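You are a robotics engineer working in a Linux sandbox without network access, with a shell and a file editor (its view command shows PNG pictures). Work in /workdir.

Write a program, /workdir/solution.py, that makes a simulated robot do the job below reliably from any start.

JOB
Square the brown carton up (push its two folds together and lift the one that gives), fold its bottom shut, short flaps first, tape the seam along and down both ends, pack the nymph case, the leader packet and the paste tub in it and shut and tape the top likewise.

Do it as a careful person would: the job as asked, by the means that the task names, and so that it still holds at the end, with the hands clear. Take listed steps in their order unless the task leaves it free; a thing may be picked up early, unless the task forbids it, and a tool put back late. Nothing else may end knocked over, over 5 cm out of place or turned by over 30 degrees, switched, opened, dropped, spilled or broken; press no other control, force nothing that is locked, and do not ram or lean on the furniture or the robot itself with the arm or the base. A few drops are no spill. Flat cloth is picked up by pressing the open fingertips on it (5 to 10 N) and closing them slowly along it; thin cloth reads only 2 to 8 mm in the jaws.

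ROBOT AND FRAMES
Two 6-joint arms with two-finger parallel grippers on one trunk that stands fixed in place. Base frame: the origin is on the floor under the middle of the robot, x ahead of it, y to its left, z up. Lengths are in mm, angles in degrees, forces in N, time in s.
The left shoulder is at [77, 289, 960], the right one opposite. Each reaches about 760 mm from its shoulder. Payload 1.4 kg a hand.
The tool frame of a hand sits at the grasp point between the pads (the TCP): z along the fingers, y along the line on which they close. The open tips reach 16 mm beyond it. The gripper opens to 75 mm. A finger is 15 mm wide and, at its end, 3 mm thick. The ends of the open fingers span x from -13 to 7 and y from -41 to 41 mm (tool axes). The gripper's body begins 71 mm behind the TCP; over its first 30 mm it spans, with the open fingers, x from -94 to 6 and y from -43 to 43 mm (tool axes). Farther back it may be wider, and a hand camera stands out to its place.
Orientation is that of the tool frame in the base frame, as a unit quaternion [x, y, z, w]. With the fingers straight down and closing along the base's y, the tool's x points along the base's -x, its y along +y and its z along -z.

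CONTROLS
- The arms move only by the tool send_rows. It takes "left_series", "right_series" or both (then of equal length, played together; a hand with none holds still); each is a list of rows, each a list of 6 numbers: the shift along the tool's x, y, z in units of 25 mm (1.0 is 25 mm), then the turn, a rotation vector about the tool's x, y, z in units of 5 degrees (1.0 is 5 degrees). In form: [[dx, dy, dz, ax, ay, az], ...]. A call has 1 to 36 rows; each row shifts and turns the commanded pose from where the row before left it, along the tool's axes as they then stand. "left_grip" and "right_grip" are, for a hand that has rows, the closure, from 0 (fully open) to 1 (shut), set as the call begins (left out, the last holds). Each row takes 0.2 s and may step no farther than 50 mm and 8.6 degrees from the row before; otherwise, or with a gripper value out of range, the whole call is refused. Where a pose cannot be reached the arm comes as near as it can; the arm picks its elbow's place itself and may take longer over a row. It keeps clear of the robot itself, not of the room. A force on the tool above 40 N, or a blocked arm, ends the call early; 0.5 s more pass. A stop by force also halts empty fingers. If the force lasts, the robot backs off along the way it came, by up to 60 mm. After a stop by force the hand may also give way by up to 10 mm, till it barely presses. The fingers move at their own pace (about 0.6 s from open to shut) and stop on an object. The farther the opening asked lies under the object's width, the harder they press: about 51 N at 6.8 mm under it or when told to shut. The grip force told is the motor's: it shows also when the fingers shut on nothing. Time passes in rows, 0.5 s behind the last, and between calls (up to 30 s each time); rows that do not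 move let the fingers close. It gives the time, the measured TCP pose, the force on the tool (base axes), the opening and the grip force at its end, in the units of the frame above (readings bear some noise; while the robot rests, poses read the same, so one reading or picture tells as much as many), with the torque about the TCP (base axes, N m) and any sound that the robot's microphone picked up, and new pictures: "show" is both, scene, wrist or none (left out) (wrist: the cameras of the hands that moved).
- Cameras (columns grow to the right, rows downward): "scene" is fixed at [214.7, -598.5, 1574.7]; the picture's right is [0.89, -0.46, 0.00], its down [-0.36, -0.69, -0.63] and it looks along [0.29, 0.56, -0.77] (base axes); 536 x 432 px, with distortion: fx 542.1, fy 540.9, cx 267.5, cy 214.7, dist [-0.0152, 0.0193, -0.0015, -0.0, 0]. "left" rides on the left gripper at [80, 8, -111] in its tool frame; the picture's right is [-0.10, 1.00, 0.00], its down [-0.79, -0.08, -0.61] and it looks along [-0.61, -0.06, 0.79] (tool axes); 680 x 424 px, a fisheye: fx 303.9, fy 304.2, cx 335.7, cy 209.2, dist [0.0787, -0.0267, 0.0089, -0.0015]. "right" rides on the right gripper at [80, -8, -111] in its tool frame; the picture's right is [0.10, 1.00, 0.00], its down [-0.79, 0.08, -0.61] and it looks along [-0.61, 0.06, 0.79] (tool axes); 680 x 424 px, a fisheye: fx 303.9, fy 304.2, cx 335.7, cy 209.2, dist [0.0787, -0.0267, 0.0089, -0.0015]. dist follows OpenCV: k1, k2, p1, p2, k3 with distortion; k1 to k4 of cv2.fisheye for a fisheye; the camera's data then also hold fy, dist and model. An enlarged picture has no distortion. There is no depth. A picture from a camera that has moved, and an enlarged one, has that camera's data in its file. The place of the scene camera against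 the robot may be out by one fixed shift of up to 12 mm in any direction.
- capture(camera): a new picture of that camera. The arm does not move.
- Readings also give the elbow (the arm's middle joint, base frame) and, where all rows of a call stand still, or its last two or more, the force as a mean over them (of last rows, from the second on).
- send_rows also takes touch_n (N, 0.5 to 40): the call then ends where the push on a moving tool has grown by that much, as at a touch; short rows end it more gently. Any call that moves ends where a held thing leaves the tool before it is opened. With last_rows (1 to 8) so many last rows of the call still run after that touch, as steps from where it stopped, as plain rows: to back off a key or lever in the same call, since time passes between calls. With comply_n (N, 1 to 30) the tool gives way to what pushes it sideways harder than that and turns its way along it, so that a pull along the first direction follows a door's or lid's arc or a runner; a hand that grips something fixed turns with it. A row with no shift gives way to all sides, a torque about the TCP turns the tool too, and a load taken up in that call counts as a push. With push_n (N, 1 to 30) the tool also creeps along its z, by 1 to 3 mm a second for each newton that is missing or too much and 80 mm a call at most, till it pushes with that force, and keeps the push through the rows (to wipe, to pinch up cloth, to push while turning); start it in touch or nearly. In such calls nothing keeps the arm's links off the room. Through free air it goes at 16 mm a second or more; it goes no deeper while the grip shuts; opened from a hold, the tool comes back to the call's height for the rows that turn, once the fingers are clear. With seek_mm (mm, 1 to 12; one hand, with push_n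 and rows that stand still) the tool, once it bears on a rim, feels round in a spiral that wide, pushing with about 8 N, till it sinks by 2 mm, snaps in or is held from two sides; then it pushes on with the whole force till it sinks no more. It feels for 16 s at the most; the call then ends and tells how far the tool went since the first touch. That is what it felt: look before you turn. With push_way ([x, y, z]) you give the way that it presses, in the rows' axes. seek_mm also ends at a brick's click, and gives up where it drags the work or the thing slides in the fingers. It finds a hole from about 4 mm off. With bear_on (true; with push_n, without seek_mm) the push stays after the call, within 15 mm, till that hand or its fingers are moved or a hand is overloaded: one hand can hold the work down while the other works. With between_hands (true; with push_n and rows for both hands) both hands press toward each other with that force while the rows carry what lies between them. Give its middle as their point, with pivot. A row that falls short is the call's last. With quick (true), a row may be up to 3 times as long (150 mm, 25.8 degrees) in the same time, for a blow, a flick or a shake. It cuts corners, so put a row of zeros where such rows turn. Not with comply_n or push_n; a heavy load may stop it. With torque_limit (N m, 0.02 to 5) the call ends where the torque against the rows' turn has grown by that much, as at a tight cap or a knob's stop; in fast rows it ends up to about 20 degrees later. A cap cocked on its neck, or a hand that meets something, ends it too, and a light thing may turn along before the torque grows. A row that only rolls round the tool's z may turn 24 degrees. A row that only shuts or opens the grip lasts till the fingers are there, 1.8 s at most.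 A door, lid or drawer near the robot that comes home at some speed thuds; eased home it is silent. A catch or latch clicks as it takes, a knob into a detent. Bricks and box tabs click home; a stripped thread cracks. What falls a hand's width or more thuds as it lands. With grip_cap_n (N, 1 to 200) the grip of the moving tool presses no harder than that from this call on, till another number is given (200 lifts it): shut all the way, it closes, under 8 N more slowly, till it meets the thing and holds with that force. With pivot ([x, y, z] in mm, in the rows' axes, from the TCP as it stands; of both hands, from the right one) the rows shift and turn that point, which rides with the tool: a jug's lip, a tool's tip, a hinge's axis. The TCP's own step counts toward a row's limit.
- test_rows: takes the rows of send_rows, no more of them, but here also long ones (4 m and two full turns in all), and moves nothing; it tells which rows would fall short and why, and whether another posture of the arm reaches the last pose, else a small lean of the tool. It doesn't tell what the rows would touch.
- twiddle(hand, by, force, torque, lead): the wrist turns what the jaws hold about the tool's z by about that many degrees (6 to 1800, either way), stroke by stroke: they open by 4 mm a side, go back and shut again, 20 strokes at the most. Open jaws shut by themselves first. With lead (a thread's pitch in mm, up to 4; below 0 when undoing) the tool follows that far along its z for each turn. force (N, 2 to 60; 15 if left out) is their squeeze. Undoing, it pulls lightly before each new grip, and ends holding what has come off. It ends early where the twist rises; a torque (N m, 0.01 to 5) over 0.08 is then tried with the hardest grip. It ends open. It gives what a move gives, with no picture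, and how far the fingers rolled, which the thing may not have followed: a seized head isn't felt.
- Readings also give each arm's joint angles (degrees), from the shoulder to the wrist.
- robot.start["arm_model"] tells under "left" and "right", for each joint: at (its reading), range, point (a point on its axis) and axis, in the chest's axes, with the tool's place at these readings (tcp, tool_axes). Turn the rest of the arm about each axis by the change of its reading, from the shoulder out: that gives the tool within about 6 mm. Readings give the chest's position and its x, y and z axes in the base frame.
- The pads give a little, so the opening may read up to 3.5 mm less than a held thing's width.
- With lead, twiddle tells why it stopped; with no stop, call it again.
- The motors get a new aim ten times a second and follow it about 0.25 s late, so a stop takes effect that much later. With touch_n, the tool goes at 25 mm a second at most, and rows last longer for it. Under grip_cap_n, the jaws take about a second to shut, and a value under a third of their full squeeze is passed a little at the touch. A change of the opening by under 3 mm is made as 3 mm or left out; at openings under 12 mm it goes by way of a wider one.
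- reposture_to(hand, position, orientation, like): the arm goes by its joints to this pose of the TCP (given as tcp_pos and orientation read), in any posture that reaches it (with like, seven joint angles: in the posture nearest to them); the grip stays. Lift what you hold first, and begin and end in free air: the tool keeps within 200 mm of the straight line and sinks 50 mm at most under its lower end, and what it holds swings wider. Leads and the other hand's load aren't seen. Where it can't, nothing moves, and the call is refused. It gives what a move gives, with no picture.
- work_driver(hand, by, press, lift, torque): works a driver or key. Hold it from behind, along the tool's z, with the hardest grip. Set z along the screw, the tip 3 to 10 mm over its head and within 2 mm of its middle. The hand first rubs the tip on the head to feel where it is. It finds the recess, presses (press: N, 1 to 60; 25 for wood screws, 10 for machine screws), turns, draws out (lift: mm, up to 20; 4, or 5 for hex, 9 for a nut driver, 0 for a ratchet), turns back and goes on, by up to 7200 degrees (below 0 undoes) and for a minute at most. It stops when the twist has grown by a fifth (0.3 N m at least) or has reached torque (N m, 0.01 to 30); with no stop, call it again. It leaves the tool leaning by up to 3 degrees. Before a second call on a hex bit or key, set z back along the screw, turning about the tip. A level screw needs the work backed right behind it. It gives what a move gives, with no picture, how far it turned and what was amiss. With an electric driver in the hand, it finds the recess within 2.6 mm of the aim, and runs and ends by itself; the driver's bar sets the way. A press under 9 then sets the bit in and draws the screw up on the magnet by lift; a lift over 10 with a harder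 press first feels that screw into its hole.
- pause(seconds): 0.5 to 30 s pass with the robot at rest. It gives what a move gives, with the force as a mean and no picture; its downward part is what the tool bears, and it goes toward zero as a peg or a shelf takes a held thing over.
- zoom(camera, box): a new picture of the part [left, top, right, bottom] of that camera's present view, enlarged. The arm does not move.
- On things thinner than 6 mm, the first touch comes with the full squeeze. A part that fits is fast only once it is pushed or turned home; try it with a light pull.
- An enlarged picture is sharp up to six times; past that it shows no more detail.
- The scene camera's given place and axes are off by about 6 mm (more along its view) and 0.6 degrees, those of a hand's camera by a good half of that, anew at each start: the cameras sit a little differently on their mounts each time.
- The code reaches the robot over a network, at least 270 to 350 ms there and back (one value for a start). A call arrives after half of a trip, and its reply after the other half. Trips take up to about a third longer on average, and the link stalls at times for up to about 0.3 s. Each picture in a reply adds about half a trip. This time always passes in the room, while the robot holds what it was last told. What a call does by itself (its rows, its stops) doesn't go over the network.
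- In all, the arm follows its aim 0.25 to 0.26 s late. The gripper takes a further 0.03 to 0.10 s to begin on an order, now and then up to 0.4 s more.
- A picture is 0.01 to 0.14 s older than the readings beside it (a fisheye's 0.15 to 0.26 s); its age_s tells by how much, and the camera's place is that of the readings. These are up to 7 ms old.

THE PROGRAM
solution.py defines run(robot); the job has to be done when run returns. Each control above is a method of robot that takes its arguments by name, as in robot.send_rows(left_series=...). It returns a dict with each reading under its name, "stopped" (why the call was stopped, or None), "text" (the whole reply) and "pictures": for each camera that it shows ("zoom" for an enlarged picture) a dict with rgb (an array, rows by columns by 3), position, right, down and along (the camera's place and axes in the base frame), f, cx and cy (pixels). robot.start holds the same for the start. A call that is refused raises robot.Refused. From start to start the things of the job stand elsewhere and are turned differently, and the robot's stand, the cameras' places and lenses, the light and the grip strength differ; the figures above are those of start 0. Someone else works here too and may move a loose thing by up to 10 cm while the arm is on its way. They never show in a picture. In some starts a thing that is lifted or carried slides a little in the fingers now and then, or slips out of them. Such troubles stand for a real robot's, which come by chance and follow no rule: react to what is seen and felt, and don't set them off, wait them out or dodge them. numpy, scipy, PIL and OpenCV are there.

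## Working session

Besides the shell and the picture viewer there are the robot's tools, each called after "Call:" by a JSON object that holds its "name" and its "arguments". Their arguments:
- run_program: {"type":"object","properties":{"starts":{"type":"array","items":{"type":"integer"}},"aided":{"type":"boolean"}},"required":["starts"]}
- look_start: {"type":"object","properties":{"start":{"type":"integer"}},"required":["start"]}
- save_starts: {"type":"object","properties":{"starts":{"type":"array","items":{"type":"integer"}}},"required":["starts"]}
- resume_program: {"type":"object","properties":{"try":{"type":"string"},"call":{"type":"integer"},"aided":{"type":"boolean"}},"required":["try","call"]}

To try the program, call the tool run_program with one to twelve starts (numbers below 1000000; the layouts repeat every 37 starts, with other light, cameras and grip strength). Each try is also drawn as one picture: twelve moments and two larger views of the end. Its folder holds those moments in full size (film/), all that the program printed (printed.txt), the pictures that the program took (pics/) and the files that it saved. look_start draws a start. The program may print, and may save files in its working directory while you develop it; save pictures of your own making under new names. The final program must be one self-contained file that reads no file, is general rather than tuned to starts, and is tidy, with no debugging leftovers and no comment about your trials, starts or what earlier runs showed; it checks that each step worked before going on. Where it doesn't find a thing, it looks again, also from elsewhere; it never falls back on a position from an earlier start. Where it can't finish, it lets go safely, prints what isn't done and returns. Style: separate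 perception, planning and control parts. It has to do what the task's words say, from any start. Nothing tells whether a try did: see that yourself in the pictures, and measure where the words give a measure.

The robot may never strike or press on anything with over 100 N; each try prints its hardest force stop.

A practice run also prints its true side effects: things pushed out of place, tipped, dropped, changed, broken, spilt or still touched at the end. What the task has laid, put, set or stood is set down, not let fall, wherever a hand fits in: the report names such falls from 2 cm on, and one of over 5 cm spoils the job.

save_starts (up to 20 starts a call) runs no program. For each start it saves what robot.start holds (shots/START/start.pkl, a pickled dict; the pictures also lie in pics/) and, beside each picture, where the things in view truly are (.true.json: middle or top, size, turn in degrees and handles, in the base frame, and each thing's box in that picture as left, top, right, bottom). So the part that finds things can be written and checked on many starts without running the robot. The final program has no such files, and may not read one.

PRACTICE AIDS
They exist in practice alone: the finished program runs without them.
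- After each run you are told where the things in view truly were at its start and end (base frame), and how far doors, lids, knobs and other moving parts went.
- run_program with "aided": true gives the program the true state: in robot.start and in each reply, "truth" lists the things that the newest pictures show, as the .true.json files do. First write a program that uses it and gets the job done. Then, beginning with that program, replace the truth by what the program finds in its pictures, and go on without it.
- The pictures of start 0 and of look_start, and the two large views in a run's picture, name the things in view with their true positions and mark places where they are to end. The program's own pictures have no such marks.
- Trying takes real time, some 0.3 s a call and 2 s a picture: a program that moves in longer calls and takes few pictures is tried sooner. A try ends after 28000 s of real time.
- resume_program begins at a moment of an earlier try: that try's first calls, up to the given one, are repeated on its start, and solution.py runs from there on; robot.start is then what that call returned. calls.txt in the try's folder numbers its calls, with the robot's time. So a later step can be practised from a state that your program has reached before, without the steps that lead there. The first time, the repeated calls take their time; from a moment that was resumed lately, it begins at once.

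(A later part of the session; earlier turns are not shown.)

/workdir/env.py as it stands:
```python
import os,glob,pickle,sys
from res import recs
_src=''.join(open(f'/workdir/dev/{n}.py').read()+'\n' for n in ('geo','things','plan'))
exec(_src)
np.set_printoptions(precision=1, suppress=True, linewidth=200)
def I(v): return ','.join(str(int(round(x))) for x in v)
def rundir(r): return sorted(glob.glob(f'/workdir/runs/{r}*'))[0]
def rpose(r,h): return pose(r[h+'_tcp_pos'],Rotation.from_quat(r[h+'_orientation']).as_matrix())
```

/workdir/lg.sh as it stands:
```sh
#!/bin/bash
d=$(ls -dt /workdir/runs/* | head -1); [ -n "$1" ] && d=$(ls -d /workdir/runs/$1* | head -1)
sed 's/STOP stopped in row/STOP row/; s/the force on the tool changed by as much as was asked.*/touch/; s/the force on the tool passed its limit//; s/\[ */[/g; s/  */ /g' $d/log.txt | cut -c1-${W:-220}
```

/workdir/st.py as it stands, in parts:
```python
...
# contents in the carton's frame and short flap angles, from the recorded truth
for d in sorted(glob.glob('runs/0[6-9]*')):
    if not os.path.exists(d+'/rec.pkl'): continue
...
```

Call:
{"name": "run_program", "arguments": {"starts": [186,221,39,43,53,57], "aided": true}}

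```text
start 186: the program ran to its end; ended at 1379 s after 589 calls; force stops 0; side effects: none; picture: runs/100_start186/film.png
truly, at the start (base frame, mm): nymph case middle [491.0, -242.0, 743.0], turned -171.0 degrees; brown carton inside top [462.0, 210.0, 803.0], turned -94.0 degrees; leader packet middle [419.0, -133.0, 744.0], turned -95.0 degrees; paste tub middle [541.0, -152.0, 746.0], turned 124.0 degrees; spool nut middle [510.0, -555.0, 775.0], turned -90.0 degrees; brown carton front bottom flap middle [421.0, 213.0, 732.0], turned to 0.0 degrees (shut 90.0, open 0.0); brown carton left bottom flap middle [426.0, 243.0, 738.0], turned to 0.0 degrees (shut 90.0, open 0.0); reel spool middle [510.0, -555.0, 759.0], turned -130.0 degrees; brown carton back bottom flap middle [412.0, 73.0, 741.0], turned to 0.0 degrees (shut 90.0, open 0.0); reel frame middle [516.0, -555.0, 754.0], turned -90.0 degrees; brown carton left wall middle [504.0, 238.0, 738.0], turned to 2.0 degrees (shut 90.0, open 0.0); brown carton right bottom flap middle [414.0, 43.0, 734.0], turned to -0.0 degrees (shut 90.0, open 0.0); scrap tray middle [510.0, -355.0, 741.0], turned -87.0 degrees; brown carton back wall middle [493.0, 68.0, 741.0], turned to 178.0 degrees (shut 90.0, open 0.0); brown carton right wall middle [491.0, 38.0, 734.0], turned to 2.0 degrees (shut 90.0, open 0.0); brown carton left top flap middle [581.0, 233.0, 738.0], turned to 0.0 degrees (shut 90.0, open 0.0)
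truly, at the end (base frame, mm): brown carton middle [370.0, 83.0, 777.0], turned 34.0 degrees; brown carton inside top [410.0, 23.0, 738.0], turned 34.0 degrees; scrap tray middle [510.0, -355.0, 741.0], turned -87.0 degrees; red tape gun middle [520.0, 429.0, 759.0], turned -3.0 degrees; spool nut middle [510.0, -555.0, 775.0], turned -90.0 degrees; reel spool middle [510.0, -555.0, 759.0], turned -130.0 degrees; brown carton front top flap middle [390.0, 53.0, 823.0], turned to 90.3 degrees (shut 90.0, open 0.0); reel frame middle [516.0, -555.0, 754.0], turned -90.0 degrees; brown carton right top flap middle [466.0, 60.0, 817.0], turned to 93.9 degrees (shut 90.0, open 0.0); brown carton left top flap middle [356.0, -13.0, 819.0], turned to 90.5 degrees (shut 90.0, open 0.0); brown carton left wall middle [327.0, -33.0, 777.0], turned to 89.0 degrees (shut 90.0, open 0.0); brown carton right wall middle [496.0, 81.0, 777.0], turned to 89.0 degrees (shut 90.0, open 0.0)
truly, parts that move: brown carton front bottom flap turns from 90 (shut) to 0 (open) degrees: 0 at the start, -8.5 to 90.4 on the way, 90 at the end; brown carton left bottom flap turns from 90 (shut) to 0 (open) degrees: 0 at the start, 0 to 163 on the way, 95.4 at the end; brown carton back bottom flap turns from 90 (shut) to 0 (open) degrees: 0 at the start, -17.8 to 90.4 on the way, 90 at the end; brown carton left wall turns from 90 (shut) to 0 (open) degrees: 2 at the start, 2 to 135 on the way, 89 at the end; brown carton right bottom flap turns from 90 (shut) to 0 (open) degrees: -0 at the start, -0 to 133.8 on the way, 89.7 at the end; brown carton back wall turns from 90 (shut) to 0 (open) degrees: 178 at the start, 45 to 178 on the way, 91 at the end; brown carton right wall turns from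 90 (shut) to 0 (open) degrees: 2 at the start, 2 to 135 on the way, 89 at the end; brown carton left top flap turns from 90 (shut) to 0 (open) degrees: 0 at the start, 0 to 142.2 on the way, 90.5 at the end

start 221: the program ran to its end; ended at 1421 s after 641 calls; force stops 0; side effects: none; picture: runs/100_start221/film.png
truly, at the start (base frame, mm): brown carton middle [480.0, 253.0, 732.0], turned -85.0 degrees; nymph case middle [711.0, -206.0, 743.0], turned -44.0 degrees; brown carton inside top [440.0, 249.0, 803.0], turned -85.0 degrees; leader packet middle [480.0, -164.0, 744.0], turned 118.0 degrees; paste tub middle [412.0, -42.0, 746.0], turned -14.0 degrees; spool nut middle [560.0, -505.0, 775.0], turned -90.0 degrees; reel spool middle [560.0, -505.0, 759.0], turned -130.0 degrees; brown carton left bottom flap middle [400.0, 276.0, 738.0], turned to 0.0 degrees (shut 90.0, open 0.0); brown carton front bottom flap middle [399.0, 246.0, 732.0], turned to 0.0 degrees (shut 90.0, open 0.0); reel frame middle [566.0, -505.0, 754.0], turned -90.0 degrees; brown carton back bottom flap middle [410.0, 106.0, 741.0], turned to 0.0 degrees (shut 90.0, open 0.0); brown carton left wall middle [477.0, 283.0, 738.0], turned to 2.0 degrees (shut 90.0, open 0.0); brown carton right bottom flap middle [417.0, 77.0, 734.0], turned to -0.0 degrees (shut 90.0, open 0.0); scrap tray middle [560.0, -305.0, 741.0], turned -87.0 degrees; brown carton back wall middle [491.0, 113.0, 741.0], turned to 178.0 degrees (shut 90.0, open 0.0); brown carton right wall middle [494.0, 83.0, 734.0], turned to 2.0 degrees (shut 90.0, open 0.0)
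truly, at the end (base frame, mm): brown carton middle [415.0, 76.0, 777.0], turned 29.0 degrees; brown carton inside top [450.0, 13.0, 738.0], turned 29.0 degrees; reel spool middle [560.0, -505.0, 759.0], turned -130.0 degrees; scrap tray middle [560.0, -305.0, 741.0], turned -88.0 degrees; reel frame middle [566.0, -505.0, 754.0], turned -90.0 degrees; brown carton front top flap middle [433.0, 45.0, 823.0], turned to 90.4 degrees (shut 90.0, open 0.0); brown carton left wall middle [364.0, -35.0, 777.0], turned to 87.2 degrees (shut 90.0, open 0.0); brown carton left top flap middle [394.0, -16.0, 816.0], turned to 95.0 degrees (shut 90.0, open 0.0); red tape gun middle [575.0, 495.0, 759.0], turned 2.0 degrees
truly, parts that move: brown carton left bottom flap turns from 90 (shut) to 0 (open) degrees: 0 at the start, 0 to 150.4 on the way, 89.7 at the end; brown carton front bottom flap turns from 90 (shut) to 0 (open) degrees: 0 at the start, -5.4 to 90.4 on the way, 90 at the end; brown carton back bottom flap turns from 90 (shut) to 0 (open) degrees: 0 at the start, -19.2 to 90 on the way, 90 at the end; brown carton left wall turns from 90 (shut) to 0 (open) degrees: 2 at the start, 2 to 135 on the way, 87.2 at the end; brown carton right bottom flap turns from 90 (shut) to 0 (open) degrees: -0 at the start, -0 to 147 on the way, 89.7 at the end; brown carton back wall turns from 90 (shut) to 0 (open) degrees: 178 at the start, 45 to 178 on the way, 92.8 at the end; brown carton right wall turns from 90 (shut) to 0 (open) degrees: 2 at the start, 2 to 135 on the way, 87.2 at the end; brown carton left top flap turns from 90 (shut) to 0 (open) degrees: 0 at the start, 0 to 156.9 on the way, 95 at the end

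start 39: the program ran to its end; ended at 1239 s after 559 calls; force stops 0; side effects: none; picture: runs/100_start39/film.png
truly, at the start (base frame, mm): nymph case middle [590.0, -235.0, 743.0], turned -94.0 degrees; brown carton inside top [395.0, 130.0, 803.0], turned -90.0 degrees; leader packet middle [450.0, -216.0, 744.0], turned -98.0 degrees; paste tub middle [334.0, -270.0, 746.0], turned -135.0 degrees; brown carton left bottom flap middle [358.0, 160.0, 738.0], turned to 0.0 degrees (shut 90.0, open 0.0); brown carton front bottom flap middle [354.0, 130.0, 732.0], turned to 0.0 degrees (shut 90.0, open 0.0); brown carton left wall middle [435.0, 160.0, 738.0], turned to 2.0 degrees (shut 90.0, open 0.0); brown carton back bottom flap middle [354.0, -10.0, 741.0], turned to 0.0 degrees (shut 90.0, open 0.0); brown carton right bottom flap middle [358.0, -40.0, 734.0], turned to -0.0 degrees (shut 90.0, open 0.0); brown carton back wall middle [435.0, -10.0, 741.0], turned to 178.0 degrees (shut 90.0, open 0.0); brown carton left top flap middle [512.0, 160.0, 738.0], turned to 0.0 degrees (shut 90.0, open 0.0); brown carton front top flap middle [516.0, 130.0, 732.0], turned to 0.0 degrees (shut 90.0, open 0.0); spool nut middle [460.0, -605.0, 775.0], turned -90.0 degrees; brown carton right wall middle [435.0, -40.0, 734.0], turned to 2.0 degrees (shut 90.0, open 0.0); scrap tray middle [460.0, -405.0, 741.0], turned -87.0 degrees; red tape gun middle [454.0, 365.0, 759.0], turned 0.0 degrees
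truly, at the end (base frame, mm): brown carton middle [350.0, 91.0, 777.0], turned 34.0 degrees; red tape gun middle [458.0, 368.0, 759.0], turned -1.0 degrees; scrap tray middle [460.0, -405.0, 741.0], turned -87.0 degrees; spool nut middle [460.0, -605.0, 775.0], turned -90.0 degrees; brown carton front top flap middle [370.0, 62.0, 823.0], turned to 90.5 degrees (shut 90.0, open 0.0); reel spool middle [460.0, -605.0, 759.0], turned -130.0 degrees; reel frame middle [466.0, -605.0, 754.0], turned -90.0 degrees; brown carton right top flap middle [448.0, 69.0, 818.0], turned to 92.1 degrees (shut 90.0, open 0.0); brown carton right wall middle [477.0, 90.0, 777.0], turned to 87.9 degrees (shut 90.0, open 0.0); brown carton left top flap middle [336.0, -3.0, 815.0], turned to 95.9 degrees (shut 90.0, open 0.0); brown carton left wall middle [307.0, -24.0, 777.0], turned to 87.9 degrees (shut 90.0, open 0.0); brown carton front bottom flap middle [370.0, 62.0, 732.0], turned to 90.0 degrees (shut 90.0, open 0.0)
truly, parts that move: brown carton left bottom flap turns from 90 (shut) to 0 (open) degrees: 0 at the start, 0 to 146.9 on the way, 89.7 at the end; brown carton front bottom flap turns from 90 (shut) to 0 (open) degrees: 0 at the start, -2.9 to 90.4 on the way, 90 at the end; brown carton left wall turns from 90 (shut) to 0 (open) degrees: 2 at the start, 2 to 135 on the way, 87.9 at the end; brown carton back bottom flap turns from 90 (shut) to 0 (open) degrees: 0 at the start, -16.8 to 90.3 on the way, 90 at the end; brown carton right bottom flap turns from 90 (shut) to 0 (open) degrees: -0 at the start, -0 to 149.9 on the way, 89.7 at the end; brown carton back wall turns from 90 (shut) to 0 (open) degrees: 178 at the start, 45 to 178 on the way, 92.1 at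 the end; brown carton left top flap turns from 90 (shut) to 0 (open) degrees: 0 at the start, 0 to 157.9 on the way, 95.9 at the end; brown carton front top flap turns from 90 (shut) to 0 (open) degrees: 0 at the start, -12.4 to 90.6 on the way, 90.5 at the end

start 43: the program ran to its end; ended at 1398 s after 616 calls; force stops 0; side effects: none; picture: runs/100_start43/film.png
truly, at the start (base frame, mm): nymph case middle [537.0, -120.0, 743.0], turned -77.0 degrees; brown carton inside top [457.0, 275.0, 803.0], turned -121.0 degrees; leader packet middle [392.0, -150.0, 744.0], turned -120.0 degrees; paste tub middle [579.0, 73.0, 746.0], turned -80.0 degrees; spool nut middle [510.0, -455.0, 775.0], turned -90.0 degrees; reel spool middle [510.0, -455.0, 759.0], turned -130.0 degrees; reel frame middle [516.0, -455.0, 754.0], turned -90.0 degrees; brown carton back bottom flap middle [350.0, 176.0, 741.0], turned to 0.0 degrees (shut 90.0, open 0.0); scrap tray middle [510.0, -255.0, 741.0], turned -87.0 degrees; brown carton right bottom flap middle [338.0, 148.0, 734.0], turned to -0.0 degrees (shut 90.0, open 0.0); brown carton front bottom flap middle [422.0, 296.0, 732.0], turned to 0.0 degrees (shut 90.0, open 0.0); brown carton left bottom flap middle [440.0, 320.0, 738.0], turned to 0.0 degrees (shut 90.0, open 0.0); brown carton back wall middle [419.0, 134.0, 741.0], turned to 178.0 degrees (shut 90.0, open 0.0); brown carton right wall middle [404.0, 108.0, 734.0], turned to 2.0 degrees (shut 90.0, open 0.0); brown carton left wall middle [507.0, 280.0, 738.0], turned to 2.0 degrees (shut 90.0, open 0.0); brook reel leaflet middle [749.0, -455.0, 863.0], turned -90.0 degrees
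truly, at the end (base frame, mm): brown carton middle [366.0, 90.0, 777.0], turned 31.0 degrees; spool nut middle [510.0, -455.0, 775.0], turned -90.0 degrees; reel spool middle [510.0, -455.0, 759.0], turned -130.0 degrees; reel frame middle [516.0, -455.0, 754.0], turned -90.0 degrees; scrap tray middle [510.0, -255.0, 741.0], turned -87.0 degrees; brown carton front top flap middle [384.0, 60.0, 823.0], turned to 90.5 degrees (shut 90.0, open 0.0); brown carton left top flap middle [347.0, -4.0, 817.0], turned to 93.2 degrees (shut 90.0, open 0.0); brown carton left wall middle [317.0, -23.0, 777.0], turned to 89.0 degrees (shut 90.0, open 0.0); red tape gun middle [571.0, 543.0, 759.0], turned 8.0 degrees; brown carton right wall middle [491.0, 82.0, 777.0], turned to 89.0 degrees (shut 90.0, open 0.0)
truly, parts that move: brown carton back bottom flap turns from 90 (shut) to 0 (open) degrees: 0 at the start, -17 to 90.5 on the way, 90 at the end; brown carton right bottom flap turns from 90 (shut) to 0 (open) degrees: -0 at the start, -0 to 142.5 on the way, 89.7 at the end; brown carton front bottom flap turns from 90 (shut) to 0 (open) degrees: 0 at the start, -7.4 to 90.6 on the way, 90 at the end; brown carton left bottom flap turns from 90 (shut) to 0 (open) degrees: 0 at the start, 0 to 158.5 on the way, 93.2 at the end; brown carton back wall turns from 90 (shut) to 0 (open) degrees: 178 at the start, 45 to 178 on the way, 91 at the end; brown carton right wall turns from 90 (shut) to 0 (open) degrees: 2 at the start, 2 to 135 on the way, 89 at the end; brown carton left wall turns from 90 (shut) to 0 (open) degrees: 2 at the start, 2 to 135 on the way, 89 at the end; brown carton back top flap turns from 90 (shut) to 0 (open) degrees: 0 at the start, -12.1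 to 90.6 on the way, 90.6 at the end

start 53: the program ran to its end; ended at 1215 s after 525 calls; force stops 0; side effects: none; picture: runs/100_start53/film.png
truly, at the start (base frame, mm): nymph case middle [541.0, -203.0, 743.0], turned 88.0 degrees; brown carton inside top [395.0, 180.0, 803.0], turned -90.0 degrees; leader packet middle [449.0, -127.0, 744.0], turned 157.0 degrees; paste tub middle [350.0, -242.0, 746.0], turned 60.0 degrees; brown carton left bottom flap middle [358.0, 210.0, 738.0], turned to 0.0 degrees (shut 90.0, open 0.0); brown carton front bottom flap middle [354.0, 180.0, 732.0], turned to 0.0 degrees (shut 90.0, open 0.0); brown carton left wall middle [435.0, 210.0, 738.0], turned to 2.0 degrees (shut 90.0, open 0.0); brown carton back bottom flap middle [354.0, 40.0, 741.0], turned to 0.0 degrees (shut 90.0, open 0.0); brown carton back wall middle [435.0, 40.0, 741.0], turned to 178.0 degrees (shut 90.0, open 0.0); brown carton left top flap middle [512.0, 210.0, 738.0], turned to 0.0 degrees (shut 90.0, open 0.0); brown carton front top flap middle [516.0, 180.0, 732.0], turned to 0.0 degrees (shut 90.0, open 0.0); brown carton right bottom flap middle [358.0, 10.0, 734.0], turned to -0.0 degrees (shut 90.0, open 0.0); brown carton right wall middle [435.0, 10.0, 734.0], turned to 2.0 degrees (shut 90.0, open 0.0); brown carton back top flap middle [516.0, 40.0, 741.0], turned to 0.0 degrees (shut 90.0, open 0.0); brown carton right top flap middle [512.0, 10.0, 734.0], turned to -0.0 degrees (shut 90.0, open 0.0); spool nut middle [460.0, -555.0, 775.0], turned -90.0 degrees
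truly, at the end (base frame, mm): brown carton middle [362.0, 96.0, 777.0], turned 33.0 degrees; red tape gun middle [456.0, 414.0, 759.0], turned -2.0 degrees; scrap tray middle [460.0, -355.0, 741.0], turned -87.0 degrees; spool nut middle [460.0, -555.0, 775.0], turned -90.0 degrees; reel spool middle [460.0, -555.0, 759.0], turned -130.0 degrees; reel frame middle [466.0, -555.0, 754.0], turned -90.0 degrees; brown carton front top flap middle [382.0, 66.0, 823.0], turned to 90.3 degrees (shut 90.0, open 0.0); brown carton right top flap middle [460.0, 73.0, 819.0], turned to 91.0 degrees (shut 90.0, open 0.0); brown carton right wall middle [489.0, 94.0, 777.0], turned to 87.2 degrees (shut 90.0, open 0.0); brown carton left top flap middle [348.0, 3.0, 819.0], turned to 90.2 degrees (shut 90.0, open 0.0); brown carton left wall middle [319.0, -18.0, 777.0], turned to 87.2 degrees (shut 90.0, open 0.0); brown carton front bottom flap middle [382.0, 66.0, 732.0], turned to 90.0 degrees (shut 90.0, open 0.0)
truly, parts that move: brown carton left bottom flap turns from 90 (shut) to 0 (open) degrees: 0 at the start, 0 to 154 on the way, 90.3 at the end; brown carton front bottom flap turns from 90 (shut) to 0 (open) degrees: 0 at the start, -8.4 to 90.4 on the way, 90 at the end; brown carton left wall turns from 90 (shut) to 0 (open) degrees: 2 at the start, 2 to 135 on the way, 87.2 at the end; brown carton back bottom flap turns from 90 (shut) to 0 (open) degrees: 0 at the start, -17 to 90.4 on the way, 90 at the end; brown carton back wall turns from 90 (shut) to 0 (open) degrees: 178 at the start, 45 to 178 on the way, 92.8 at the end; brown carton left top flap turns from 90 (shut) to 0 (open) degrees: 0 at the start, 0 to 148.5 on the way, 90.2 at the end;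 brown carton front top flap turns from 90 (shut) to 0 (open) degrees: 0 at the start, -13 to 90.4 on the way, 90.3 at the end; brown carton right bottom flap turns from 90 (shut) to 0 (open) degrees: -0 at the start, -0 to 142.6 on the way, 89.7 at the end

start 57: the program ran to its end; ended at 1163 s after 519 calls; force stops 0; side effects: none; picture: runs/100_start57/film.png
truly, at the start (base frame, mm): nymph case middle [571.0, -183.0, 743.0], turned -118.0 degrees; brown carton inside top [395.0, 180.0, 803.0], turned -90.0 degrees; leader packet middle [448.0, -245.0, 744.0], turned -86.0 degrees; paste tub middle [355.0, -228.0, 746.0], turned 38.0 degrees; brown carton left bottom flap middle [358.0, 210.0, 738.0], turned to 0.0 degrees (shut 90.0, open 0.0); brown carton front bottom flap middle [354.0, 180.0, 732.0], turned to 0.0 degrees (shut 90.0, open 0.0); brown carton left wall middle [435.0, 210.0, 738.0], turned to 2.0 degrees (shut 90.0, open 0.0); brown carton back bottom flap middle [354.0, 40.0, 741.0], turned to 0.0 degrees (shut 90.0, open 0.0); brown carton back wall middle [435.0, 40.0, 741.0], turned to 178.0 degrees (shut 90.0, open 0.0); brown carton left top flap middle [512.0, 210.0, 738.0], turned to 0.0 degrees (shut 90.0, open 0.0); brown carton front top flap middle [516.0, 180.0, 732.0], turned to 0.0 degrees (shut 90.0, open 0.0); brown carton right bottom flap middle [358.0, 10.0, 734.0], turned to -0.0 degrees (shut 90.0, open 0.0); brown carton right wall middle [435.0, 10.0, 734.0], turned to 2.0 degrees (shut 90.0, open 0.0); brown carton back top flap middle [516.0, 40.0, 741.0], turned to 0.0 degrees (shut 90.0, open 0.0); spool nut middle [460.0, -555.0, 775.0], turned -90.0 degrees; brown carton right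 top flap middle [512.0, 10.0, 734.0], turned to -0.0 degrees (shut 90.0, open 0.0)
truly, at the end (base frame, mm): brown carton middle [350.0, 87.0, 777.0], turned 36.0 degrees; red tape gun middle [457.0, 411.0, 759.0], turned -1.0 degrees; scrap tray middle [460.0, -355.0, 741.0], turned -87.0 degrees; spool nut middle [460.0, -555.0, 775.0], turned -90.0 degrees; reel spool middle [460.0, -555.0, 759.0], turned -130.0 degrees; reel frame middle [466.0, -555.0, 754.0], turned -90.0 degrees; brown carton front top flap middle [371.0, 58.0, 823.0], turned to 90.5 degrees (shut 90.0, open 0.0); brown carton right top flap middle [449.0, 68.0, 818.0], turned to 92.1 degrees (shut 90.0, open 0.0); brown carton left wall middle [313.0, -30.0, 777.0], turned to 87.5 degrees (shut 90.0, open 0.0); brown carton left top flap middle [340.0, -8.0, 814.0], turned to 97.5 degrees (shut 90.0, open 0.0); brown carton right wall middle [477.0, 91.0, 777.0], turned to 87.5 degrees (shut 90.0, open 0.0)
truly, parts that move: brown carton left bottom flap turns from 90 (shut) to 0 (open) degrees: 0 at the start, 0 to 148.2 on the way, 89.7 at the end; brown carton front bottom flap turns from 90 (shut) to 0 (open) degrees: 0 at the start, -6 to 90.4 on the way, 90 at the end; brown carton left wall turns from 90 (shut) to 0 (open) degrees: 2 at the start, 2 to 135 on the way, 87.5 at the end; brown carton back bottom flap turns from 90 (shut) to 0 (open) degrees: 0 at the start, -21.6 to 90.4 on the way, 90 at the end; brown carton back wall turns from 90 (shut) to 0 (open) degrees: 178 at the start, 45 to 178 on the way, 92.5 at the end; brown carton left top flap turns from 90 (shut) to 0 (open) degrees: 0 at the start, 0 to 160.8 on the way, 97.5 at the end; brown carton front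 top flap turns from 90 (shut) to 0 (open) degrees: 0 at the start, -10.5 to 90.6 on the way, 90.5 at the end; brown carton right bottom flap turns from 90 (shut) to 0 (open) degrees: -0 at the start, -0 to 148.8 on the way, 89.7 at the end
```

```bash
cd /workdir; cat pr.sh; for s in 186 221 39 43 53 57; do echo "== $s"; ./pr.sh 100_start$s | cut -c1-170; done; OMP_NUM_THREADS=1 python3 st.py | tail -6;  for r in runs/100*; do awk -v r=${r:5} '/ fold_shorts /{f=1} /> fit_carton/{if(f){printf "%s %s %s %s | ", r, $7,$8,$12; f=0}}' $r/log.txt; done
```

```text
#!/bin/bash
# short digest of a run
W=${W:-150} /workdir/lg.sh $1 | grep -E '^==|!|pinch|^tape|^folds|^drag|^aside|^stowed|Error|Stuck' | cut -c1-${W:-150}
== 186
== 0 make room for the carton
tape ground 295.0 630.0 0,0,0,-1,4,0,2 0,0,0,2,2,1,-5
aside leader packet 418,-129,744 yaw85 379,-558,744 yaw-39 30
== 1 square the carton up
folds 325 323
folds 325 293
== 2 stand it bottom up
pinch 2.6
== 3 lay the tape gun ready
#273 release l 415,457,754 d7,-7,0 r-2,-2,1 F0,0,0 w60 m32 !left hand ou1 (row 1: the arm can't take that pose from this posture; short by 0.0 mm and 
== 4 shut and tape the bottom
 > fit_carton v36 405,30,846 yaw29 sh1 S113,93 L50,50 err 4,-6 -1 f0,15,6,2,2 !BAD [924 0.87 0.89]
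tape [True True True]
tape seen [100. 100. 100.] ['97,119', '108,118', '24,27']
== 5 turn the carton over
pinch 2.6
== 6 pack the items
stowed nymph case 2,48,-25 True
stowed leader packet 0,-42,-5 True
stowed paste tub 1,43,-1 True
== 7 shut and tape the top
tape [True True True]
tape seen [100. 100. 100.] ['108,118', '108,120', '55,62']
== 8 gun back
== done
== 221
== 0 make room for the carton
 > find v0 nymph None! [0 0.00 0.00] [18 0.39 0.28] [45 0.62 0.26]
tape ground 345.0 690.0 0,1,0,4,-1,1,1 0,0,0,2,-1,2,-2
aside paste tub 410,-45,746 yaw0 410,-583,746 yaw-54 30
aside leader packet 478,-163,744 yaw118 425,-486,744 yaw153 30
drag nymph case 711,-205,743 -111,44,0 47
drag nymph case 644,-247,743 -77,64,0 27
drag nymph case 576,-180,743 -58,-14,0 18
aside nymph case 522,-189,743 yaw-21 428,-339,743 yaw-6 30
== 1 square the carton up
folds 324 324
folds 324 296
== 2 stand it bottom up
pinch 2.8
== 3 lay the tape gun ready
#423 release l 470,473,768 d12,10,14 r3,-3,0 F0,-1,0 w60 m35 !left hand ou1 (row 1: the arm can't take that pose from this posture; short by 0.0 mm an
== 4 shut and tape the bottom
tape [True True True]
tape seen [100. 100. 100.] ['83,96', '85,107', '76,86']
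== 5 turn the carton over
pinch 2.4
== 6 pack the items
#889 pick r 395,-344,796 d3,0,-3 r0,-1,0 F2,0,-1 w37 m45 !STOP row 3 (right hand): the held thing left the tool; the commanded pose is now the measure
#910 carry r 452,-208,817 d2,-2,-2 r0,0,0 F0,0,1 w33 m34 !STOP row 7 (right hand): the held thing left the tool; the commanded pose is now the measure
stowed nymph case -106,-208,59 False
stowed nymph case -1,52,-23 True
#1013 lower r 471,8,910 d11,8,-1 r2,-3,1 F-4,-1,-2 w50 m-3 !right hand o row 4 (row 4: joint 4 at its end (1 is at the shoulder); short by 7.0 mm and 
#1023 lower r 461,-11,857 d-1,0,0 r0,0,0 F2,3,-1 w50 m-7 !right hand orow 1 (row 1: joint 4 at its end (1 is at the shoulder); short by 10.0 mm and 1.
stowed leader packet 23,-42,0 True
stowed paste tub -1,51,10 True
== 7 shut and tape the top
tape [True True True]
tape seen [100. 100. 100.] ['83,100', '55,108', '76,97']
== 8 gun back
== done
== 39
== 0 make room for the carton
tape ground 250.0 600.0 0,0,0,2,0,0,0 0,0,0,1,-1,-1,1
aside leader packet 451,-215,744 yaw82 332,-520,744 yaw-39 30
drag nymph case 590,-235,743 -79,-10,0 54
== 1 square the carton up
folds 327 332
folds 327 329
folds 326 325
folds 326 299
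== 2 stand it bottom up
pinch 2.8
== 3 lay the tape gun ready
== 4 shut and tape the bottom
tape [True True True]
tape seen [100. 100. 100.] ['107,117', '95,112', '60,66']
== 5 turn the carton over
pinch 2.4
== 6 pack the items
stowed nymph case 0,56,-20 True
stowed leader packet 2,-42,1 True
stowed paste tub 1,44,3 True
== 7 shut and tape the top
tape [True True True]
tape seen [100. 100. 100.] ['93,115', '101,116', '87,94']
== 8 gun back
== done
== 43
== 0 make room for the carton
tape ground 295.0 640.0 0,0,0,-1,1,0,2 0,0,0,-1,-1,0,-3
aside leader packet 394,-150,744 yaw60 379,-558,744 yaw-39 30
aside nymph case 533,-117,743 yaw-76 380,-442,743 yaw-24 30
#85 carry r 532,-123,795 d2,0,-4 r0,0,-1 F2,1,0 w8 m22 !STOP row 1 (right hand): the held thing left the tool; the commanded pose is now the measured 
aside nymph case 532,-116,743 yaw-81 380,-442,743 yaw-24 30
#123 set_down r 382,-442,769 d4,-1,-3 r0,-1,0 F0,0,2 w40 m49 !STOP row 1 (right hand): the held thing left the tool; the commanded pose is now the mea
drag paste tub 579,73,746 -45,-100,0 36
drag paste tub 539,-31,746 -51,-86,0 17
aside paste tub 501,-106,746 yaw0 402,-373,746 yaw-132 30
== 1 square the carton up
folds 325 323
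folds 325 294
== 2 stand it bottom up
pinch 2.6
== 3 lay the tape gun ready
== 4 shut and tape the bottom
tape [True True True]
tape seen [100. 100. 100.] ['103,107', '76,105', '88,94']
== 5 turn the carton over
pinch 2.6
== 6 pack the items
stowed nymph case 2,51,-22 True
stowed leader packet 2,-42,-3 True
stowed paste tub -1,42,-1 True
== 7 shut and tape the top
tape [True True True]
tape seen [100. 100. 100.] ['93,95', '78,107', '101,104']
== 8 gun back
== done
== 53
== 0 make room for the carton
tape ground 250.0 600.0 0,0,0,3,1,-1,0 0,0,0,-4,1,0,-1
aside leader packet 454,-130,744 yaw157 332,-520,744 yaw141 30
== 1 square the carton up
folds 327 326
folds 327 299
== 2 stand it bottom up
pinch 2.7
== 3 lay the tape gun ready
== 4 shut and tape the bottom
tape [True True True]
tape seen [100. 100. 100.] ['111,124', '92,103', '58,73']
== 5 turn the carton over
pinch 2.5
== 6 pack the items
stowed nymph case 0,51,-22 True
stowed leader packet 0,-42,-3 True
stowed paste tub 1,45,1 True
== 7 shut and tape the top
tape [True True True]
tape seen [100. 100. 100.] ['112,124', '82,102', '67,95']
== 8 gun back
== done
== 57
== 0 make room for the carton
tape ground 245.0 595.0 0,0,0,-2,1,0,-1 0,0,0,1,-1,2,-1
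== 1 square the carton up
folds 327 326
folds 327 297
== 2 stand it bottom up
pinch 2.7
== 3 lay the tape gun ready
== 4 shut and tape the bottom
tape [True True True]
tape seen [100. 100. 100.] ['102,109', '93,108', '64,73']
== 5 turn the carton over
pinch 2.7
== 6 pack the items
drag nymph case 569,-187,743 -59,-13,0 8
stowed nymph case -1,52,-21 True
stowed leader packet 0,-41,-3 True
stowed paste tub 0,43,2 True
== 7 shut and tape the top
tape [True True True]
tape seen [100. 100. 100.] ['94,105', '95,109', '86,99']
== 8 gun back
== done
095_start21 nymp -4,17,-25 0 -> -2,18,-29 | lead -5,-28,-1 1 -> -2,-28,-2 | past -2,40,1  -> 1,41,0 {'lb': 90, 'lt': 103, 'rb': 93, 'rt': 100}
095_start24 nymp -3,13,-28 2 -> -2,16,-30 | lead 1,-29,-2 0 -> 3,-29,-3 | past -2,39,0  -> 0,39,-2 {'lb': 90, 'lt': 102, 'rb': 92, 'rt': 96}
095_start27 nymp -2,18,-30 4 -> -2,21,-31 | lead -3,-29,-3 2 -> -2,-20,-3 | past -1,39,-1  -> 1,45,-2 {'lb': 91, 'rb': 93, 'lt': 102, 'rt': 96}
095_start33 nymp 1,6,-29 0 -> 1,7,-30 | lead -3,-29,-4 0 -> -2,-26,-3 | past 0,40,-2  -> 0,41,-2 {'lb': 95, 'rb': 90, 'rt': 98, 'lt': 104}
095_start9 nymp -1,20,-30 1 -> -1,21,-30 | lead -4,-29,-3 1 -> -4,-29,-4 | past 2,37,-1  -> 3,37,-2 {'lb': 96, 'lt': 103, 'rb': 96, 'rt': 96}
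096_start35 nymp 0,20,-30 2 | lead -3,-30,-3 0 -> -3,-29,-3 | past 2,44,-1  -> 1,44,-2 {'rb': 93, 'lb': 95, 'rt': 96, 'lt': 99}
100_start186 S101,85 L-1,-4 f0,2,4,0,0 | 100_start186 S98,90 L-1,-1 f0,3,4,0,0 | 100_start221 S97,99 L-1,-5 f0,1,2,0,0 | 100_start221 S93,98 L-2,0 f0,2,2,-1,1 | 100_start39 S95,97 L-1,-5 f1,1,2,0,0 | 100_start39 S94,99 L-1,0 f0,3,3,0,1 | 100_start43 S97,87 L-1,-3 f1,1,1,0,-1 | 100_start43 S96,94 L-2,0 f0,2,2,-1,1 | 100_start53 S99,99 L-1,-3 f1,3,3,0,1 | 100_start53 S93,92 L-2,1 f1,2,2,-1,2 | 100_start57 S92,93 L-1,-5 f1,2,2,1,0 | 100_start57 S94,100 L-2,0 f0,3,2,-1,1 | 
```

```bash
cd /workdir && W=230 ./lg.sh 100_start221 | awk '/== 6/{f=1} /== 7/{f=0} f' | cut -c1-215; sed -i 's#runs/0\[6-9\]\*#runs/1*#' st.py; OMP_NUM_THREADS=1 python3 st.py
```

```text
== 6 pack the items
#854 splay l 371,58,944 d-7,0,1 r0,2,-1 F0,1,1 w0 m48 r 433,-47,940 d0,-1,-1 r0,-1,0 F-4,-1,0 w0 m33 
#856 splay l 370,58,928 d-8,0,1 r0,2,0 F0,0,1 w0 m51 r 433,-46,927 d0,0,0 r0,0,0 F-1,1,1 w0 m37 
#857 splay l 377,58,926 d-1,0,-1 r0,0,0 F1,0,1 w0 m53 
#858 splay l 378,57,888 d0,-1,0 r0,0,0 F0,-1,2 w0 m58 r 432,-46,889 d-1,0,2 r0,0,0 F0,-1,2 w0 m45 
#860 splay l 375,74,892 d12,-12,4 r-3,-2,2 F4,-5,0 w0 m55 r 445,-63,892 d-4,11,4 r3,1,-1 F-5,3,-1 w0 m42 
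#862 splay l 379,59,893 d4,-4,1 r-1,-1,0 F-2,1,0 w0 m59 r 434,-49,891 d-2,3,0 r1,0,0 F3,2,2 w0 m43 
#863 splay l 383,57,952 d8,-6,-1 r-1,-2,0 F-1,0,-1 w0 m48 r 443,-46,949 d7,5,-2 r2,-2,0 F0,-1,-1 w0 m31 
#867 watch l 366,163,1001 d5,-3,-3 r0,0,2 F0,0,-1 w75 m26 r 362,-108,1004 d2,5,0 r2,0,-1 F3,1,2 w75 m29 
 > fit_carton v76 445,27,778 yaw29 sh-3 S-1,1 L-2,0 err 3,-3 -0 f0,-1,0,-1,2 [1122 0.98 0.92]
#873 stow l 287,378,1035 d7,-2,0 r-1,-1,-1 F1,0,2 w75 m8 
#876 watch r 344,-343,934 d-1,3,0 r1,0,1 F3,-1,0 w75 m33 
 > find v78 nymph 426,-353,743 yaw-7 err -4,-6 0 [414 0.95 0.77]
#879 pick r 390,-346,817 d-2,2,1 r1,0,0 F-2,0,0 w75 m42 
#880 pick r 390,-346,804 d-2,2,3 r1,0,0 F-1,0,1 w75 m45 
#881 pick r 393,-348,800 d1,1,-1 r0,0,0 F-1,0,1 w75 m45 
 > find v79 nymph 426,-348,743 yaw-6 err -4,-1 1 [761 0.97 0.86]
#883 pick r 392,-345,777 d-1,0,-1 r0,0,0 F0,1,0 w75 m50 
#885 pick r 393,-344,756 d1,0,0 r0,0,0 F0,-1,1 w75 m53 
#887 pick r 395,-345,755 d2,-1,-1 r0,0,0 F-1,0,2 w56 m53 
#889 pick r 395,-344,796 d3,0,-3 r0,-1,0 F2,0,-1 w37 m45 !STOP row 3 (right hand): the held thing left the tool; the commanded pose is now the measured one 
#890 pick r 395,-344,796 d3,0,-4 r0,-1,0 F-1,-1,0 w74 m45 
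#891 pick r 400,-346,861 d7,-2,-9 r-1,-2,0 F0,1,-1 w74 m32 
#894 watch r 343,-344,929 d1,0,-4 r-1,0,-1 F3,0,0 w74 m33 
#895 watch r 340,-343,928 d-1,-1,0 r0,0,0 F3,0,0 w74 m33 
 > find v80 nymph 431,-354,743 yaw-9 err -4,-4 0 [395 0.95 0.79]
#898 pick r 394,-346,819 d-3,3,3 r1,0,1 F-2,1,0 w74 m41 
#900 pick r 396,-347,804 d-2,2,3 r0,1,0 F-1,1,1 w74 m44 
#901 pick r 397,-349,801 d0,0,0 r0,0,0 F0,0,1 w74 m44 
 > find v81 nymph 432,-353,743 yaw-9 err -3,-3 0 [753 0.97 0.84]
#902 pick r 397,-348,777 d-2,-1,-1 r0,0,0 F0,-1,0 w74 m49 
#904 pick r 399,-349,755 d0,-1,-1 r0,0,0 F0,1,1 w74 m52 
#906 pick r 398,-349,754 d0,-2,-2 r0,0,0 F-2,1,1 w56 m52 
#908 pick r 402,-350,795 d4,-2,-6 r0,-1,0 F0,-1,-2 w56 m44 
#910 carry r 452,-208,817 d2,-2,-2 r0,0,0 F0,0,1 w33 m34 !STOP row 7 (right hand): the held thing left the tool; the commanded pose is now the measured one 
#912 carry r 453,-206,853 d3,-1,-6 r0,-1,0 F0,0,-1 w3 m26 
stowed nymph case -106,-208,59 False
#913 stow r 457,-206,939 d7,0,-5 r0,-2,0 F-1,0,-1 w0 m8 
#917 watch l 362,166,1005 d0,-1,1 r0,0,1 F-2,0,-1 w75 m26 r 362,-116,1000 d0,-4,-4 r-1,0,-2 F3,2,2 w75 m28 
#918 watch r 361,-120,996 d-1,-2,-1 r-1,0,-1 F4,1,2 w75 m29 
 > fit_carton v82 446,26,778 yaw29 sh-3 S-1,1 L-2,0 err 4,-4 -0 f0,-1,0,-1,2 [1082 0.99 0.92]
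#924 stow l 289,377,1034 d9,-3,-1 r-1,-2,-1 F1,2,2 w75 m8 
#927 watch r 358,-237,933 d-4,1,-1 r0,1,1 F2,0,1 w75 m34 
 > find v84 nymph 474,-252,743 yaw-5 err -3,-5 2 [364 0.93 0.76]
#930 pick r 439,-248,818 d-1,1,2 r0,0,1 F-3,0,0 w75 m35 
#931 pick r 438,-248,804 d-2,1,3 r0,0,0 F0,0,0 w75 m38 
#932 pick r 440,-248,801 d0,1,0 r0,0,0 F-2,0,1 w75 m38 
 > find v85 nymph 472,-248,743 yaw-5 err -5,-1 2 [719 0.90 0.79]
#934 pick r 437,-246,780 d-1,-1,2 r0,0,0 F0,0,2 w75 m42 
#935 pick r 440,-245,777 d2,0,-1 r0,0,0 F-3,0,0 w75 m43 
#937 pick r 440,-245,755 d2,0,-1 r0,0,0 F0,0,1 w75 m46 
#939 pick r 440,-245,754 d2,0,-2 r0,0,0 F3,1,3 w56 m46 
#940 pick r 442,-244,793 d4,1,-8 r0,-1,0 F1,0,-2 w56 m39 
#943 carry r 456,-168,817 d5,1,-4 r0,-1,0 F-3,-1,0 w56 m30 
#946 carry r 455,-170,935 d4,-1,-9 r0,-1,0 F0,0,-1 w56 m10 
#950 carry r 439,51,943 d6,4,-1 r1,-2,1 F-4,-3,-2 w56 m1 
#951 lower r 435,48,937 d2,1,-7 r0,-1,-1 F4,3,0 w56 m-2 
 > follow v86 443,29,778 yaw29 sh-3 S-1,1 L-2,0 err 0,-1 0 f0,-1,0,-1,2 [731 0.83 0.68]
#956 lower r 421,56,859 d-4,-5,-1 r-1,2,-1 F-4,-4,-1 w56 m5 
#957 lower r 424,61,859 d-1,0,-1 r0,0,-1 F-3,-2,0 w56 m7 
#962 lower r 421,67,772 d-1,2,2 r1,1,0 F2,1,4 w56 m15 
#963 lower r 417,73,771 d-5,8,2 r2,2,0 F0,-2,3 w56 m15 touch 
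stowed nymph case -1,52,-23 True
#965 leave_inside r 418,73,771 d-5,7,2 r2,2,0 F3,2,2 w66 m15 
#968 leave_inside r 441,58,944 d12,8,0 r3,-1,0 F-4,-3,-2 w66 m1 
#972 watch l 360,165,1005 d1,-3,1 r0,-1,1 F-1,0,-1 w75 m26 r 360,-113,999 d1,-3,-4 r0,2,-2 F2,2,1 w74 m28 
#973 watch r 357,-117,994 d-4,0,-1 r0,1,0 F2,2,2 w74 m29 
 > fit_carton v87 446,27,778 yaw29 sh-3 S0,1 L-2,0 err 4,-3 0 f0,0,-1,0,1 [1108 0.98 0.91]
#979 stow l 290,376,1032 d10,-4,-3 r-1,-2,-1 F0,0,0 w75 m7 
#983 watch r 333,-450,935 d-1,2,0 r0,0,1 F1,-1,1 w74 m34 
 > find v89 leader 417,-489,744 yaw152 err -7,-4 -0 [207 0.91 0.95]
#986 pick r 405,-482,818 d2,-1,0 r0,-1,1 F-2,2,1 w74 m33 
#988 pick r 402,-480,806 d-1,1,3 r1,0,1 F0,0,1 w74 m36 
#989 pick r 403,-482,802 d0,0,-1 r0,0,0 F-3,2,0 w74 m36 
 > find v90 leader 421,-485,744 yaw153 err -3,0 1 [364 0.95 0.96]
#990 pick r 406,-478,780 d-1,0,0 r0,0,0 F0,0,1 w74 m40 
#992 pick r 407,-479,758 d0,-1,0 r0,0,0 F1,1,1 w74 m43 
#994 pick r 409,-479,756 d2,-1,-2 r0,0,0 F-3,0,0 w51 m43 
#996 pick r 410,-479,795 d3,-1,-8 r-1,0,0 F0,0,-2 w51 m36 
#1000 carry r 453,-168,820 d2,0,-1 r0,0,0 F-4,-1,0 w51 m31 
#1002 carry r 454,-168,938 d4,0,-6 r0,0,0 F1,0,-1 w51 m5 
#1008 carry r 457,4,943 d1,1,-1 r0,0,-1 F-3,-3,-2 w50 m3 
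#1009 lower r 458,3,939 d2,0,-5 r0,0,0 F4,4,0 w50 m3 
 > follow v91 446,26,778 yaw30 sh-3 S0,1 L-2,0 err 3,-3 1 f0,0,-1,0,1 [673 0.90 0.59]
#1013 lower r 471,8,910 d11,8,-1 r2,-3,1 F-4,-1,-2 w50 m-3 !right hand o row 4 (row 4: joint 4 at its end (1 is at the shoulder); short by 7.0 mm and 1.0 degrees) 
#1014 lower r 453,-2,940 d-4,-5,-4 r-1,1,1 F4,3,0 w50 m3 
#1015 lower r 457,3,946 d1,0,3 r0,0,1 F1,2,0 w50 m3 
 > follow v92 448,27,778 yaw30 sh-2 S0,1 L-2,0 err 5,-2 1 f0,0,-1,0,1 [655 0.88 0.59]
#1021 lower r 487,10,861 d21,16,1 r4,-5,0 F1,1,-1 w50 m-4 
#1022 lower r 461,-11,856 d-5,-6,-4 r-1,0,0 F2,2,-1 w50 m-7 
#1023 lower r 461,-11,857 d-1,0,0 r0,0,0 F2,3,-1 w50 m-7 !right hand orow 1 (row 1: joint 4 at its end (1 is at the shoulder); short by 10.0 mm and 1.0 degrees) 
#1026 lower r 455,-20,803 d-14,-10,4 r-2,3,0 F1,1,0 w50 m10 
#1028 centre r 475,-6,804 d-7,-3,5 r0,1,0 F-2,-2,1 w50 m-2 
#1029 centre r 462,-16,802 d-15,-11,3 r-3,4,0 F3,3,0 w50 m3 
#1030 centre r 491,6,808 d7,7,9 r2,-2,0 F-3,-3,8 w50 m-5 
#1032 lower r 487,2,794 d4,4,9 r1,-1,0 F-3,-3,3 w50 m-3 touch 
stowed leader packet 23,-42,0 True
#1033 leave_inside r 488,2,793 d4,3,8 r1,-1,0 F-2,-1,0 w62 m-3 
#1036 leave_inside r 446,-4,946 d-12,-8,2 r-1,2,1 F1,1,-2 w62 m-11 
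#1039 watch l 365,163,1005 d1,-4,2 r-1,-1,0 F-3,0,-1 w75 m26 r 349,-125,1001 d-16,-12,-3 r-2,1,1 F3,1,1 w75 m21 
#1040 watch r 362,-121,996 d-3,-3,-1 r-1,1,0 F-3,-1,-1 w75 m29 
 > fit_carton v93 448,24,778 yaw28 sh-3 S0,1 L-2,1 err 4,-2 -0 f0,0,-1,0,2 [1116 0.99 0.89]
#1046 stow l 292,376,1032 d12,-4,-3 r-1,-2,-2 F2,2,1 w75 m7 
#1050 watch r 315,-520,937 d0,4,0 r0,0,1 F-1,-1,1 w75 m35 
 > find v95 paste 399,-584,746 yaw-54 err -7,-3 0 [149 0.90 0.84]
#1053 pick r 401,-584,821 d2,0,-1 r0,-1,2 F-2,1,-1 w75 m24 
#1054 pick r 399,-582,809 d0,2,2 r0,0,0 F0,0,2 w75 m27 
#1055 pick r 399,-584,807 d0,0,0 r0,0,0 F1,-1,0 w75 m27 
 > find v96 paste 404,-580,746 yaw-54 err -2,1 0 [320 0.91 0.98]
#1057 pick r 403,-580,785 d-1,0,1 r0,0,0 F0,1,2 w75 m31 
#1059 pick r 403,-582,763 d0,-2,1 r0,0,0 F0,0,1 w75 m34 
#1061 pick r 404,-583,762 d0,-3,0 r0,0,0 F0,0,3 w44 m34 
#1063 pick r 405,-584,801 d2,-4,-6 r-1,0,0 F0,0,-1 w44 m27 
#1068 carry r 450,-174,817 d-3,-3,-4 r0,1,0 F3,0,-1 w44 m21 
#1071 carry r 456,-172,939 d3,-1,-5 r0,0,0 F0,0,-1 w44 m11 
#1075 carry r 445,50,946 d10,4,2 r1,-3,0 F-4,-3,-3 w44 m0 
#1076 lower r 436,44,939 d1,-2,-5 r0,0,0 F-2,-2,-1 w44 m-3 
 > follow v97 444,27,778 yaw28 sh-3 S0,1 L-2,1 err 0,1 0 f0,0,-1,0,2 [995 0.85 0.77]
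#1082 lower r 419,56,857 d-7,-5,-3 r-1,2,0 F-4,-3,-1 w44 m4 
#1083 lower r 422,58,856 d-4,-3,-4 r-1,1,0 F3,2,-1 w44 m6 
#1084 lower r 425,60,859 d-1,0,-1 r0,0,0 F4,4,1 w44 m8 
#1087 lower r 420,69,811 d-4,4,8 r1,1,0 F-1,2,7 w44 m15 
#1089 lower r 419,71,804 d-5,6,8 r2,1,0 F-3,-2,1 w44 m15 touch 
stowed paste tub -1,51,10 True
#1090 leave_inside r 420,70,804 d-4,5,8 r2,1,0 F1,1,0 w55 m15 
#1093 leave_inside r 436,56,947 d6,7,3 r2,-1,0 F0,0,-2 w55 m2 
#1097 watch l 361,162,1004 d1,-5,1 r-1,-1,0 F-1,1,-2 w75 m26 r 358,-114,1005 d-2,-2,2 r1,2,-2 F2,1,0 w75 m28 
#1098 watch r 358,-117,996 d-3,0,-1 r0,1,0 F3,0,1 w75 m29 
 > fit_carton v98 448,24,778 yaw28 sh-3 S0,0 L-2,1 err 4,-2 0 f0,0,-1,0,2 [1176 0.98 0.90]
100_start186 nymp -1,10,-30 0 -> -1,9,-31 | lead -2,-28,-3 0 -> -2,-22,-4 | past -3,37,-1  -> -3,47,-2 {'lb': 95, 'rb': 90, 'lt': 90, 'rt': 94}
100_start221 nymp -2,12,-29 -2 -> -7,14,-28 | lead 13,-25,-3 -6 -> 40,-29,-14 | past -2,33,0  -> -4,35,0 {'lb': 90, 'lt': 95, 'rb': 90, 'rt': 91}
100_start39 nymp -3,16,-29 2 -> -2,16,-30 | lead 0,-29,-3 1 -> -1,-28,-3 | past -3,38,-1  -> -3,37,-2 {'lb': 90, 'rb': 90, 'lt': 96, 'rt': 92}
100_start43 nymp -1,15,-30 1 -> 0,15,-31 | lead 3,-29,-3 1 -> 3,-28,-3 | past -2,36,-1  -> -2,36,-2 {'lb': 93, 'rb': 90, 'rt': 95, 'lt': 93}
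100_start53 nymp -2,15,-30 1 -> -1,15,-31 | lead -1,-29,-3 0 -> 0,-30,-4 | past 0,42,-1  -> 1,41,-2 {'lb': 90, 'lt': 90, 'rb': 90, 'rt': 91}
100_start57 nymp -3,14,-29 -1 -> -2,14,-29 | lead 1,-28,-2 0 -> 3,-29,-2 | past -3,37,0  -> -1,37,0 {'lb': 90, 'rb': 90, 'lt': 98, 'rt': 92}
```

```bash
cd /workdir && sed -n 1,110p dev/plan.py
```

```text
# ---------------------------------------------------------------- planning: poses of the hands

def up(T, height):
    return shifted(T, Z * height)


def backed(T, distance):
    return T @ pose((0, 0, -distance))


def leaning(toward_x, toward_y, camera=180.0):
    """Fingers that point down and lean toward x and y; the camera rides at this heading."""
    return from_rotvec(vec(toward_y, -toward_x, 0)) @ rot(Z, camera - 180) @ DOWN


def margin(hand, *poses):
    return min(joints(hand, T)[1] for T in poses)


def reachable(hand, T, wanted=6.0):
    """The pose leant about its fingertips, away from the shoulder, as far as the arm needs."""
    axis = np.cross(tip_of(T) - shoulder(hand), Z)
    best = T
    for lean in range(3, 40, 3):
        if margin(hand, best) >= wanted:
            break
        leant = tip_at(tip_of(T), rot(axis, lean) @ T[:3, :3])
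        best = max(best, leant, key=lambda P: margin(hand, P))
    return best


def by_joints(hand, A, B):
    """A path on which the joints turn evenly and the tool does not dip below both ends."""
    a, b = joints(hand, A)[0], joints(hand, B)[0]
    path = [forward(hand, a + t * (b - a))[0] for t in np.linspace(0, 1, 9)[1:-1]]
    low = min(A[2, 3], B[2, 3])
    return [up(T, max(0.0, low - T[2, 3])) for T in path] + [B]


def dragging(hand, path, force):
    """Commands that press the fingertips down along a path and overcome the friction of what they drag."""
    ways = [np.zeros(3)] + [unit(tip_of(B) - tip_of(A) + 1e-6) for A, B in zip(path, path[1:])]
    return [pressing(hand, T, force * (0.55 * way - Z)) for T, way in zip(path, ways)]


def watching(hand, target, bearing, slant, distance):
    """The pose that shows the target above the fingers, seen along this bearing and slant."""
    sight = rot(Z, bearing) @ vec(sin(slant), 0, -cos(slant))
    R = rot(Z, bearing) @ leaning(slant - 22, 0)
    poses = [reachable(hand, pose(target - d * sight - R @ vec(80, 8 * SIDE[hand], -111), R), 4)
             for d in np.arange(distance, 220, -25)]
    return next((T for T in poses if margin(hand, T) > 3), poses[0])


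def viewpoints(hands, target):
    """A first and a second choice of poses from which to look at a target."""
    if len(hands) > 1:
        return [{h: watching(h, target, -SIDE[h] * 62, *how) for h in hands} for how in ((47, 385), (56, 420))]
    hand, = hands
    away = (target - shoulder(hand))[:2]
    slant, distance = (np.interp(np.linalg.norm(away), (250, 700), ends) for ends in ((25, 55), (320, 390)))
    return [{hand: watching(hand, target, heading(away) - SIDE[hand] * turn, slant, distance + more)}
            for turn, more in ((10, 0), (35, 50))]


def surveying(hand, x, y, bearing):
    return pose((x, SIDE[hand] * y, TABLE + 305), rot(Z, -SIDE[hand] * bearing) @ leaning(10, 0))


OVERVIEWS = (((330, 490, 70), (245, 430, 0), (280, 170, 25)),
             ((300, 400, 0), (400, 300, 80), (250, 120, -20)))


def parked(hand):
    return surveying(hand, 280, 380, 0)


def work_spot(edge, back):
    """Where the carton is shut: well on the table, clear of what stands behind, in reach of both arms.

    The seam runs to the right of the right forearm, so that the tape gun passes it.
    """
    x = max(edge + 100, min(405, back - 210), 352)
    y = np.interp(x, (352, 448), (55, 22)) + np.clip(0.9 * (x + 210 - back), 0, 42)
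    return vec(x, y, heading(vec(x, y, 0) - shoulder('right')) - 11.5)


# the flat carton

def slide_pose(hand, F, at):
    """Fingertips on the flat carton, at this point of it."""
    tip = apply(F, np.r_[at, 11])
    return reachable(hand, tip_at(tip, rot(Z, heading(tip - shoulder(hand))) @ leaning(30, 0)), 15)


def short_of(back, F, share):
    """The flat carton's pose, drawn back by this share of what it would run into the thing behind."""
    return shifted(F, -X * share * max(0.0, footprint(F, FLAT_SIZE)[:, 0].max() + 12 - back))


def fold_pose(hand, F, y, z):
    """Shut fingertips beside a fold of the flat carton."""
    return F @ tip_at(vec(0, y, z), leaning(0, -35 * SIDE[hand]))


def wall_pose(F, hinge, angle, radius=130.0):
    """The right fingertips behind the wall that rises about this hinge."""
    return fold_pose('right', F, hinge[0] - radius * cos(angle), hinge[1] + radius * sin(angle))
```

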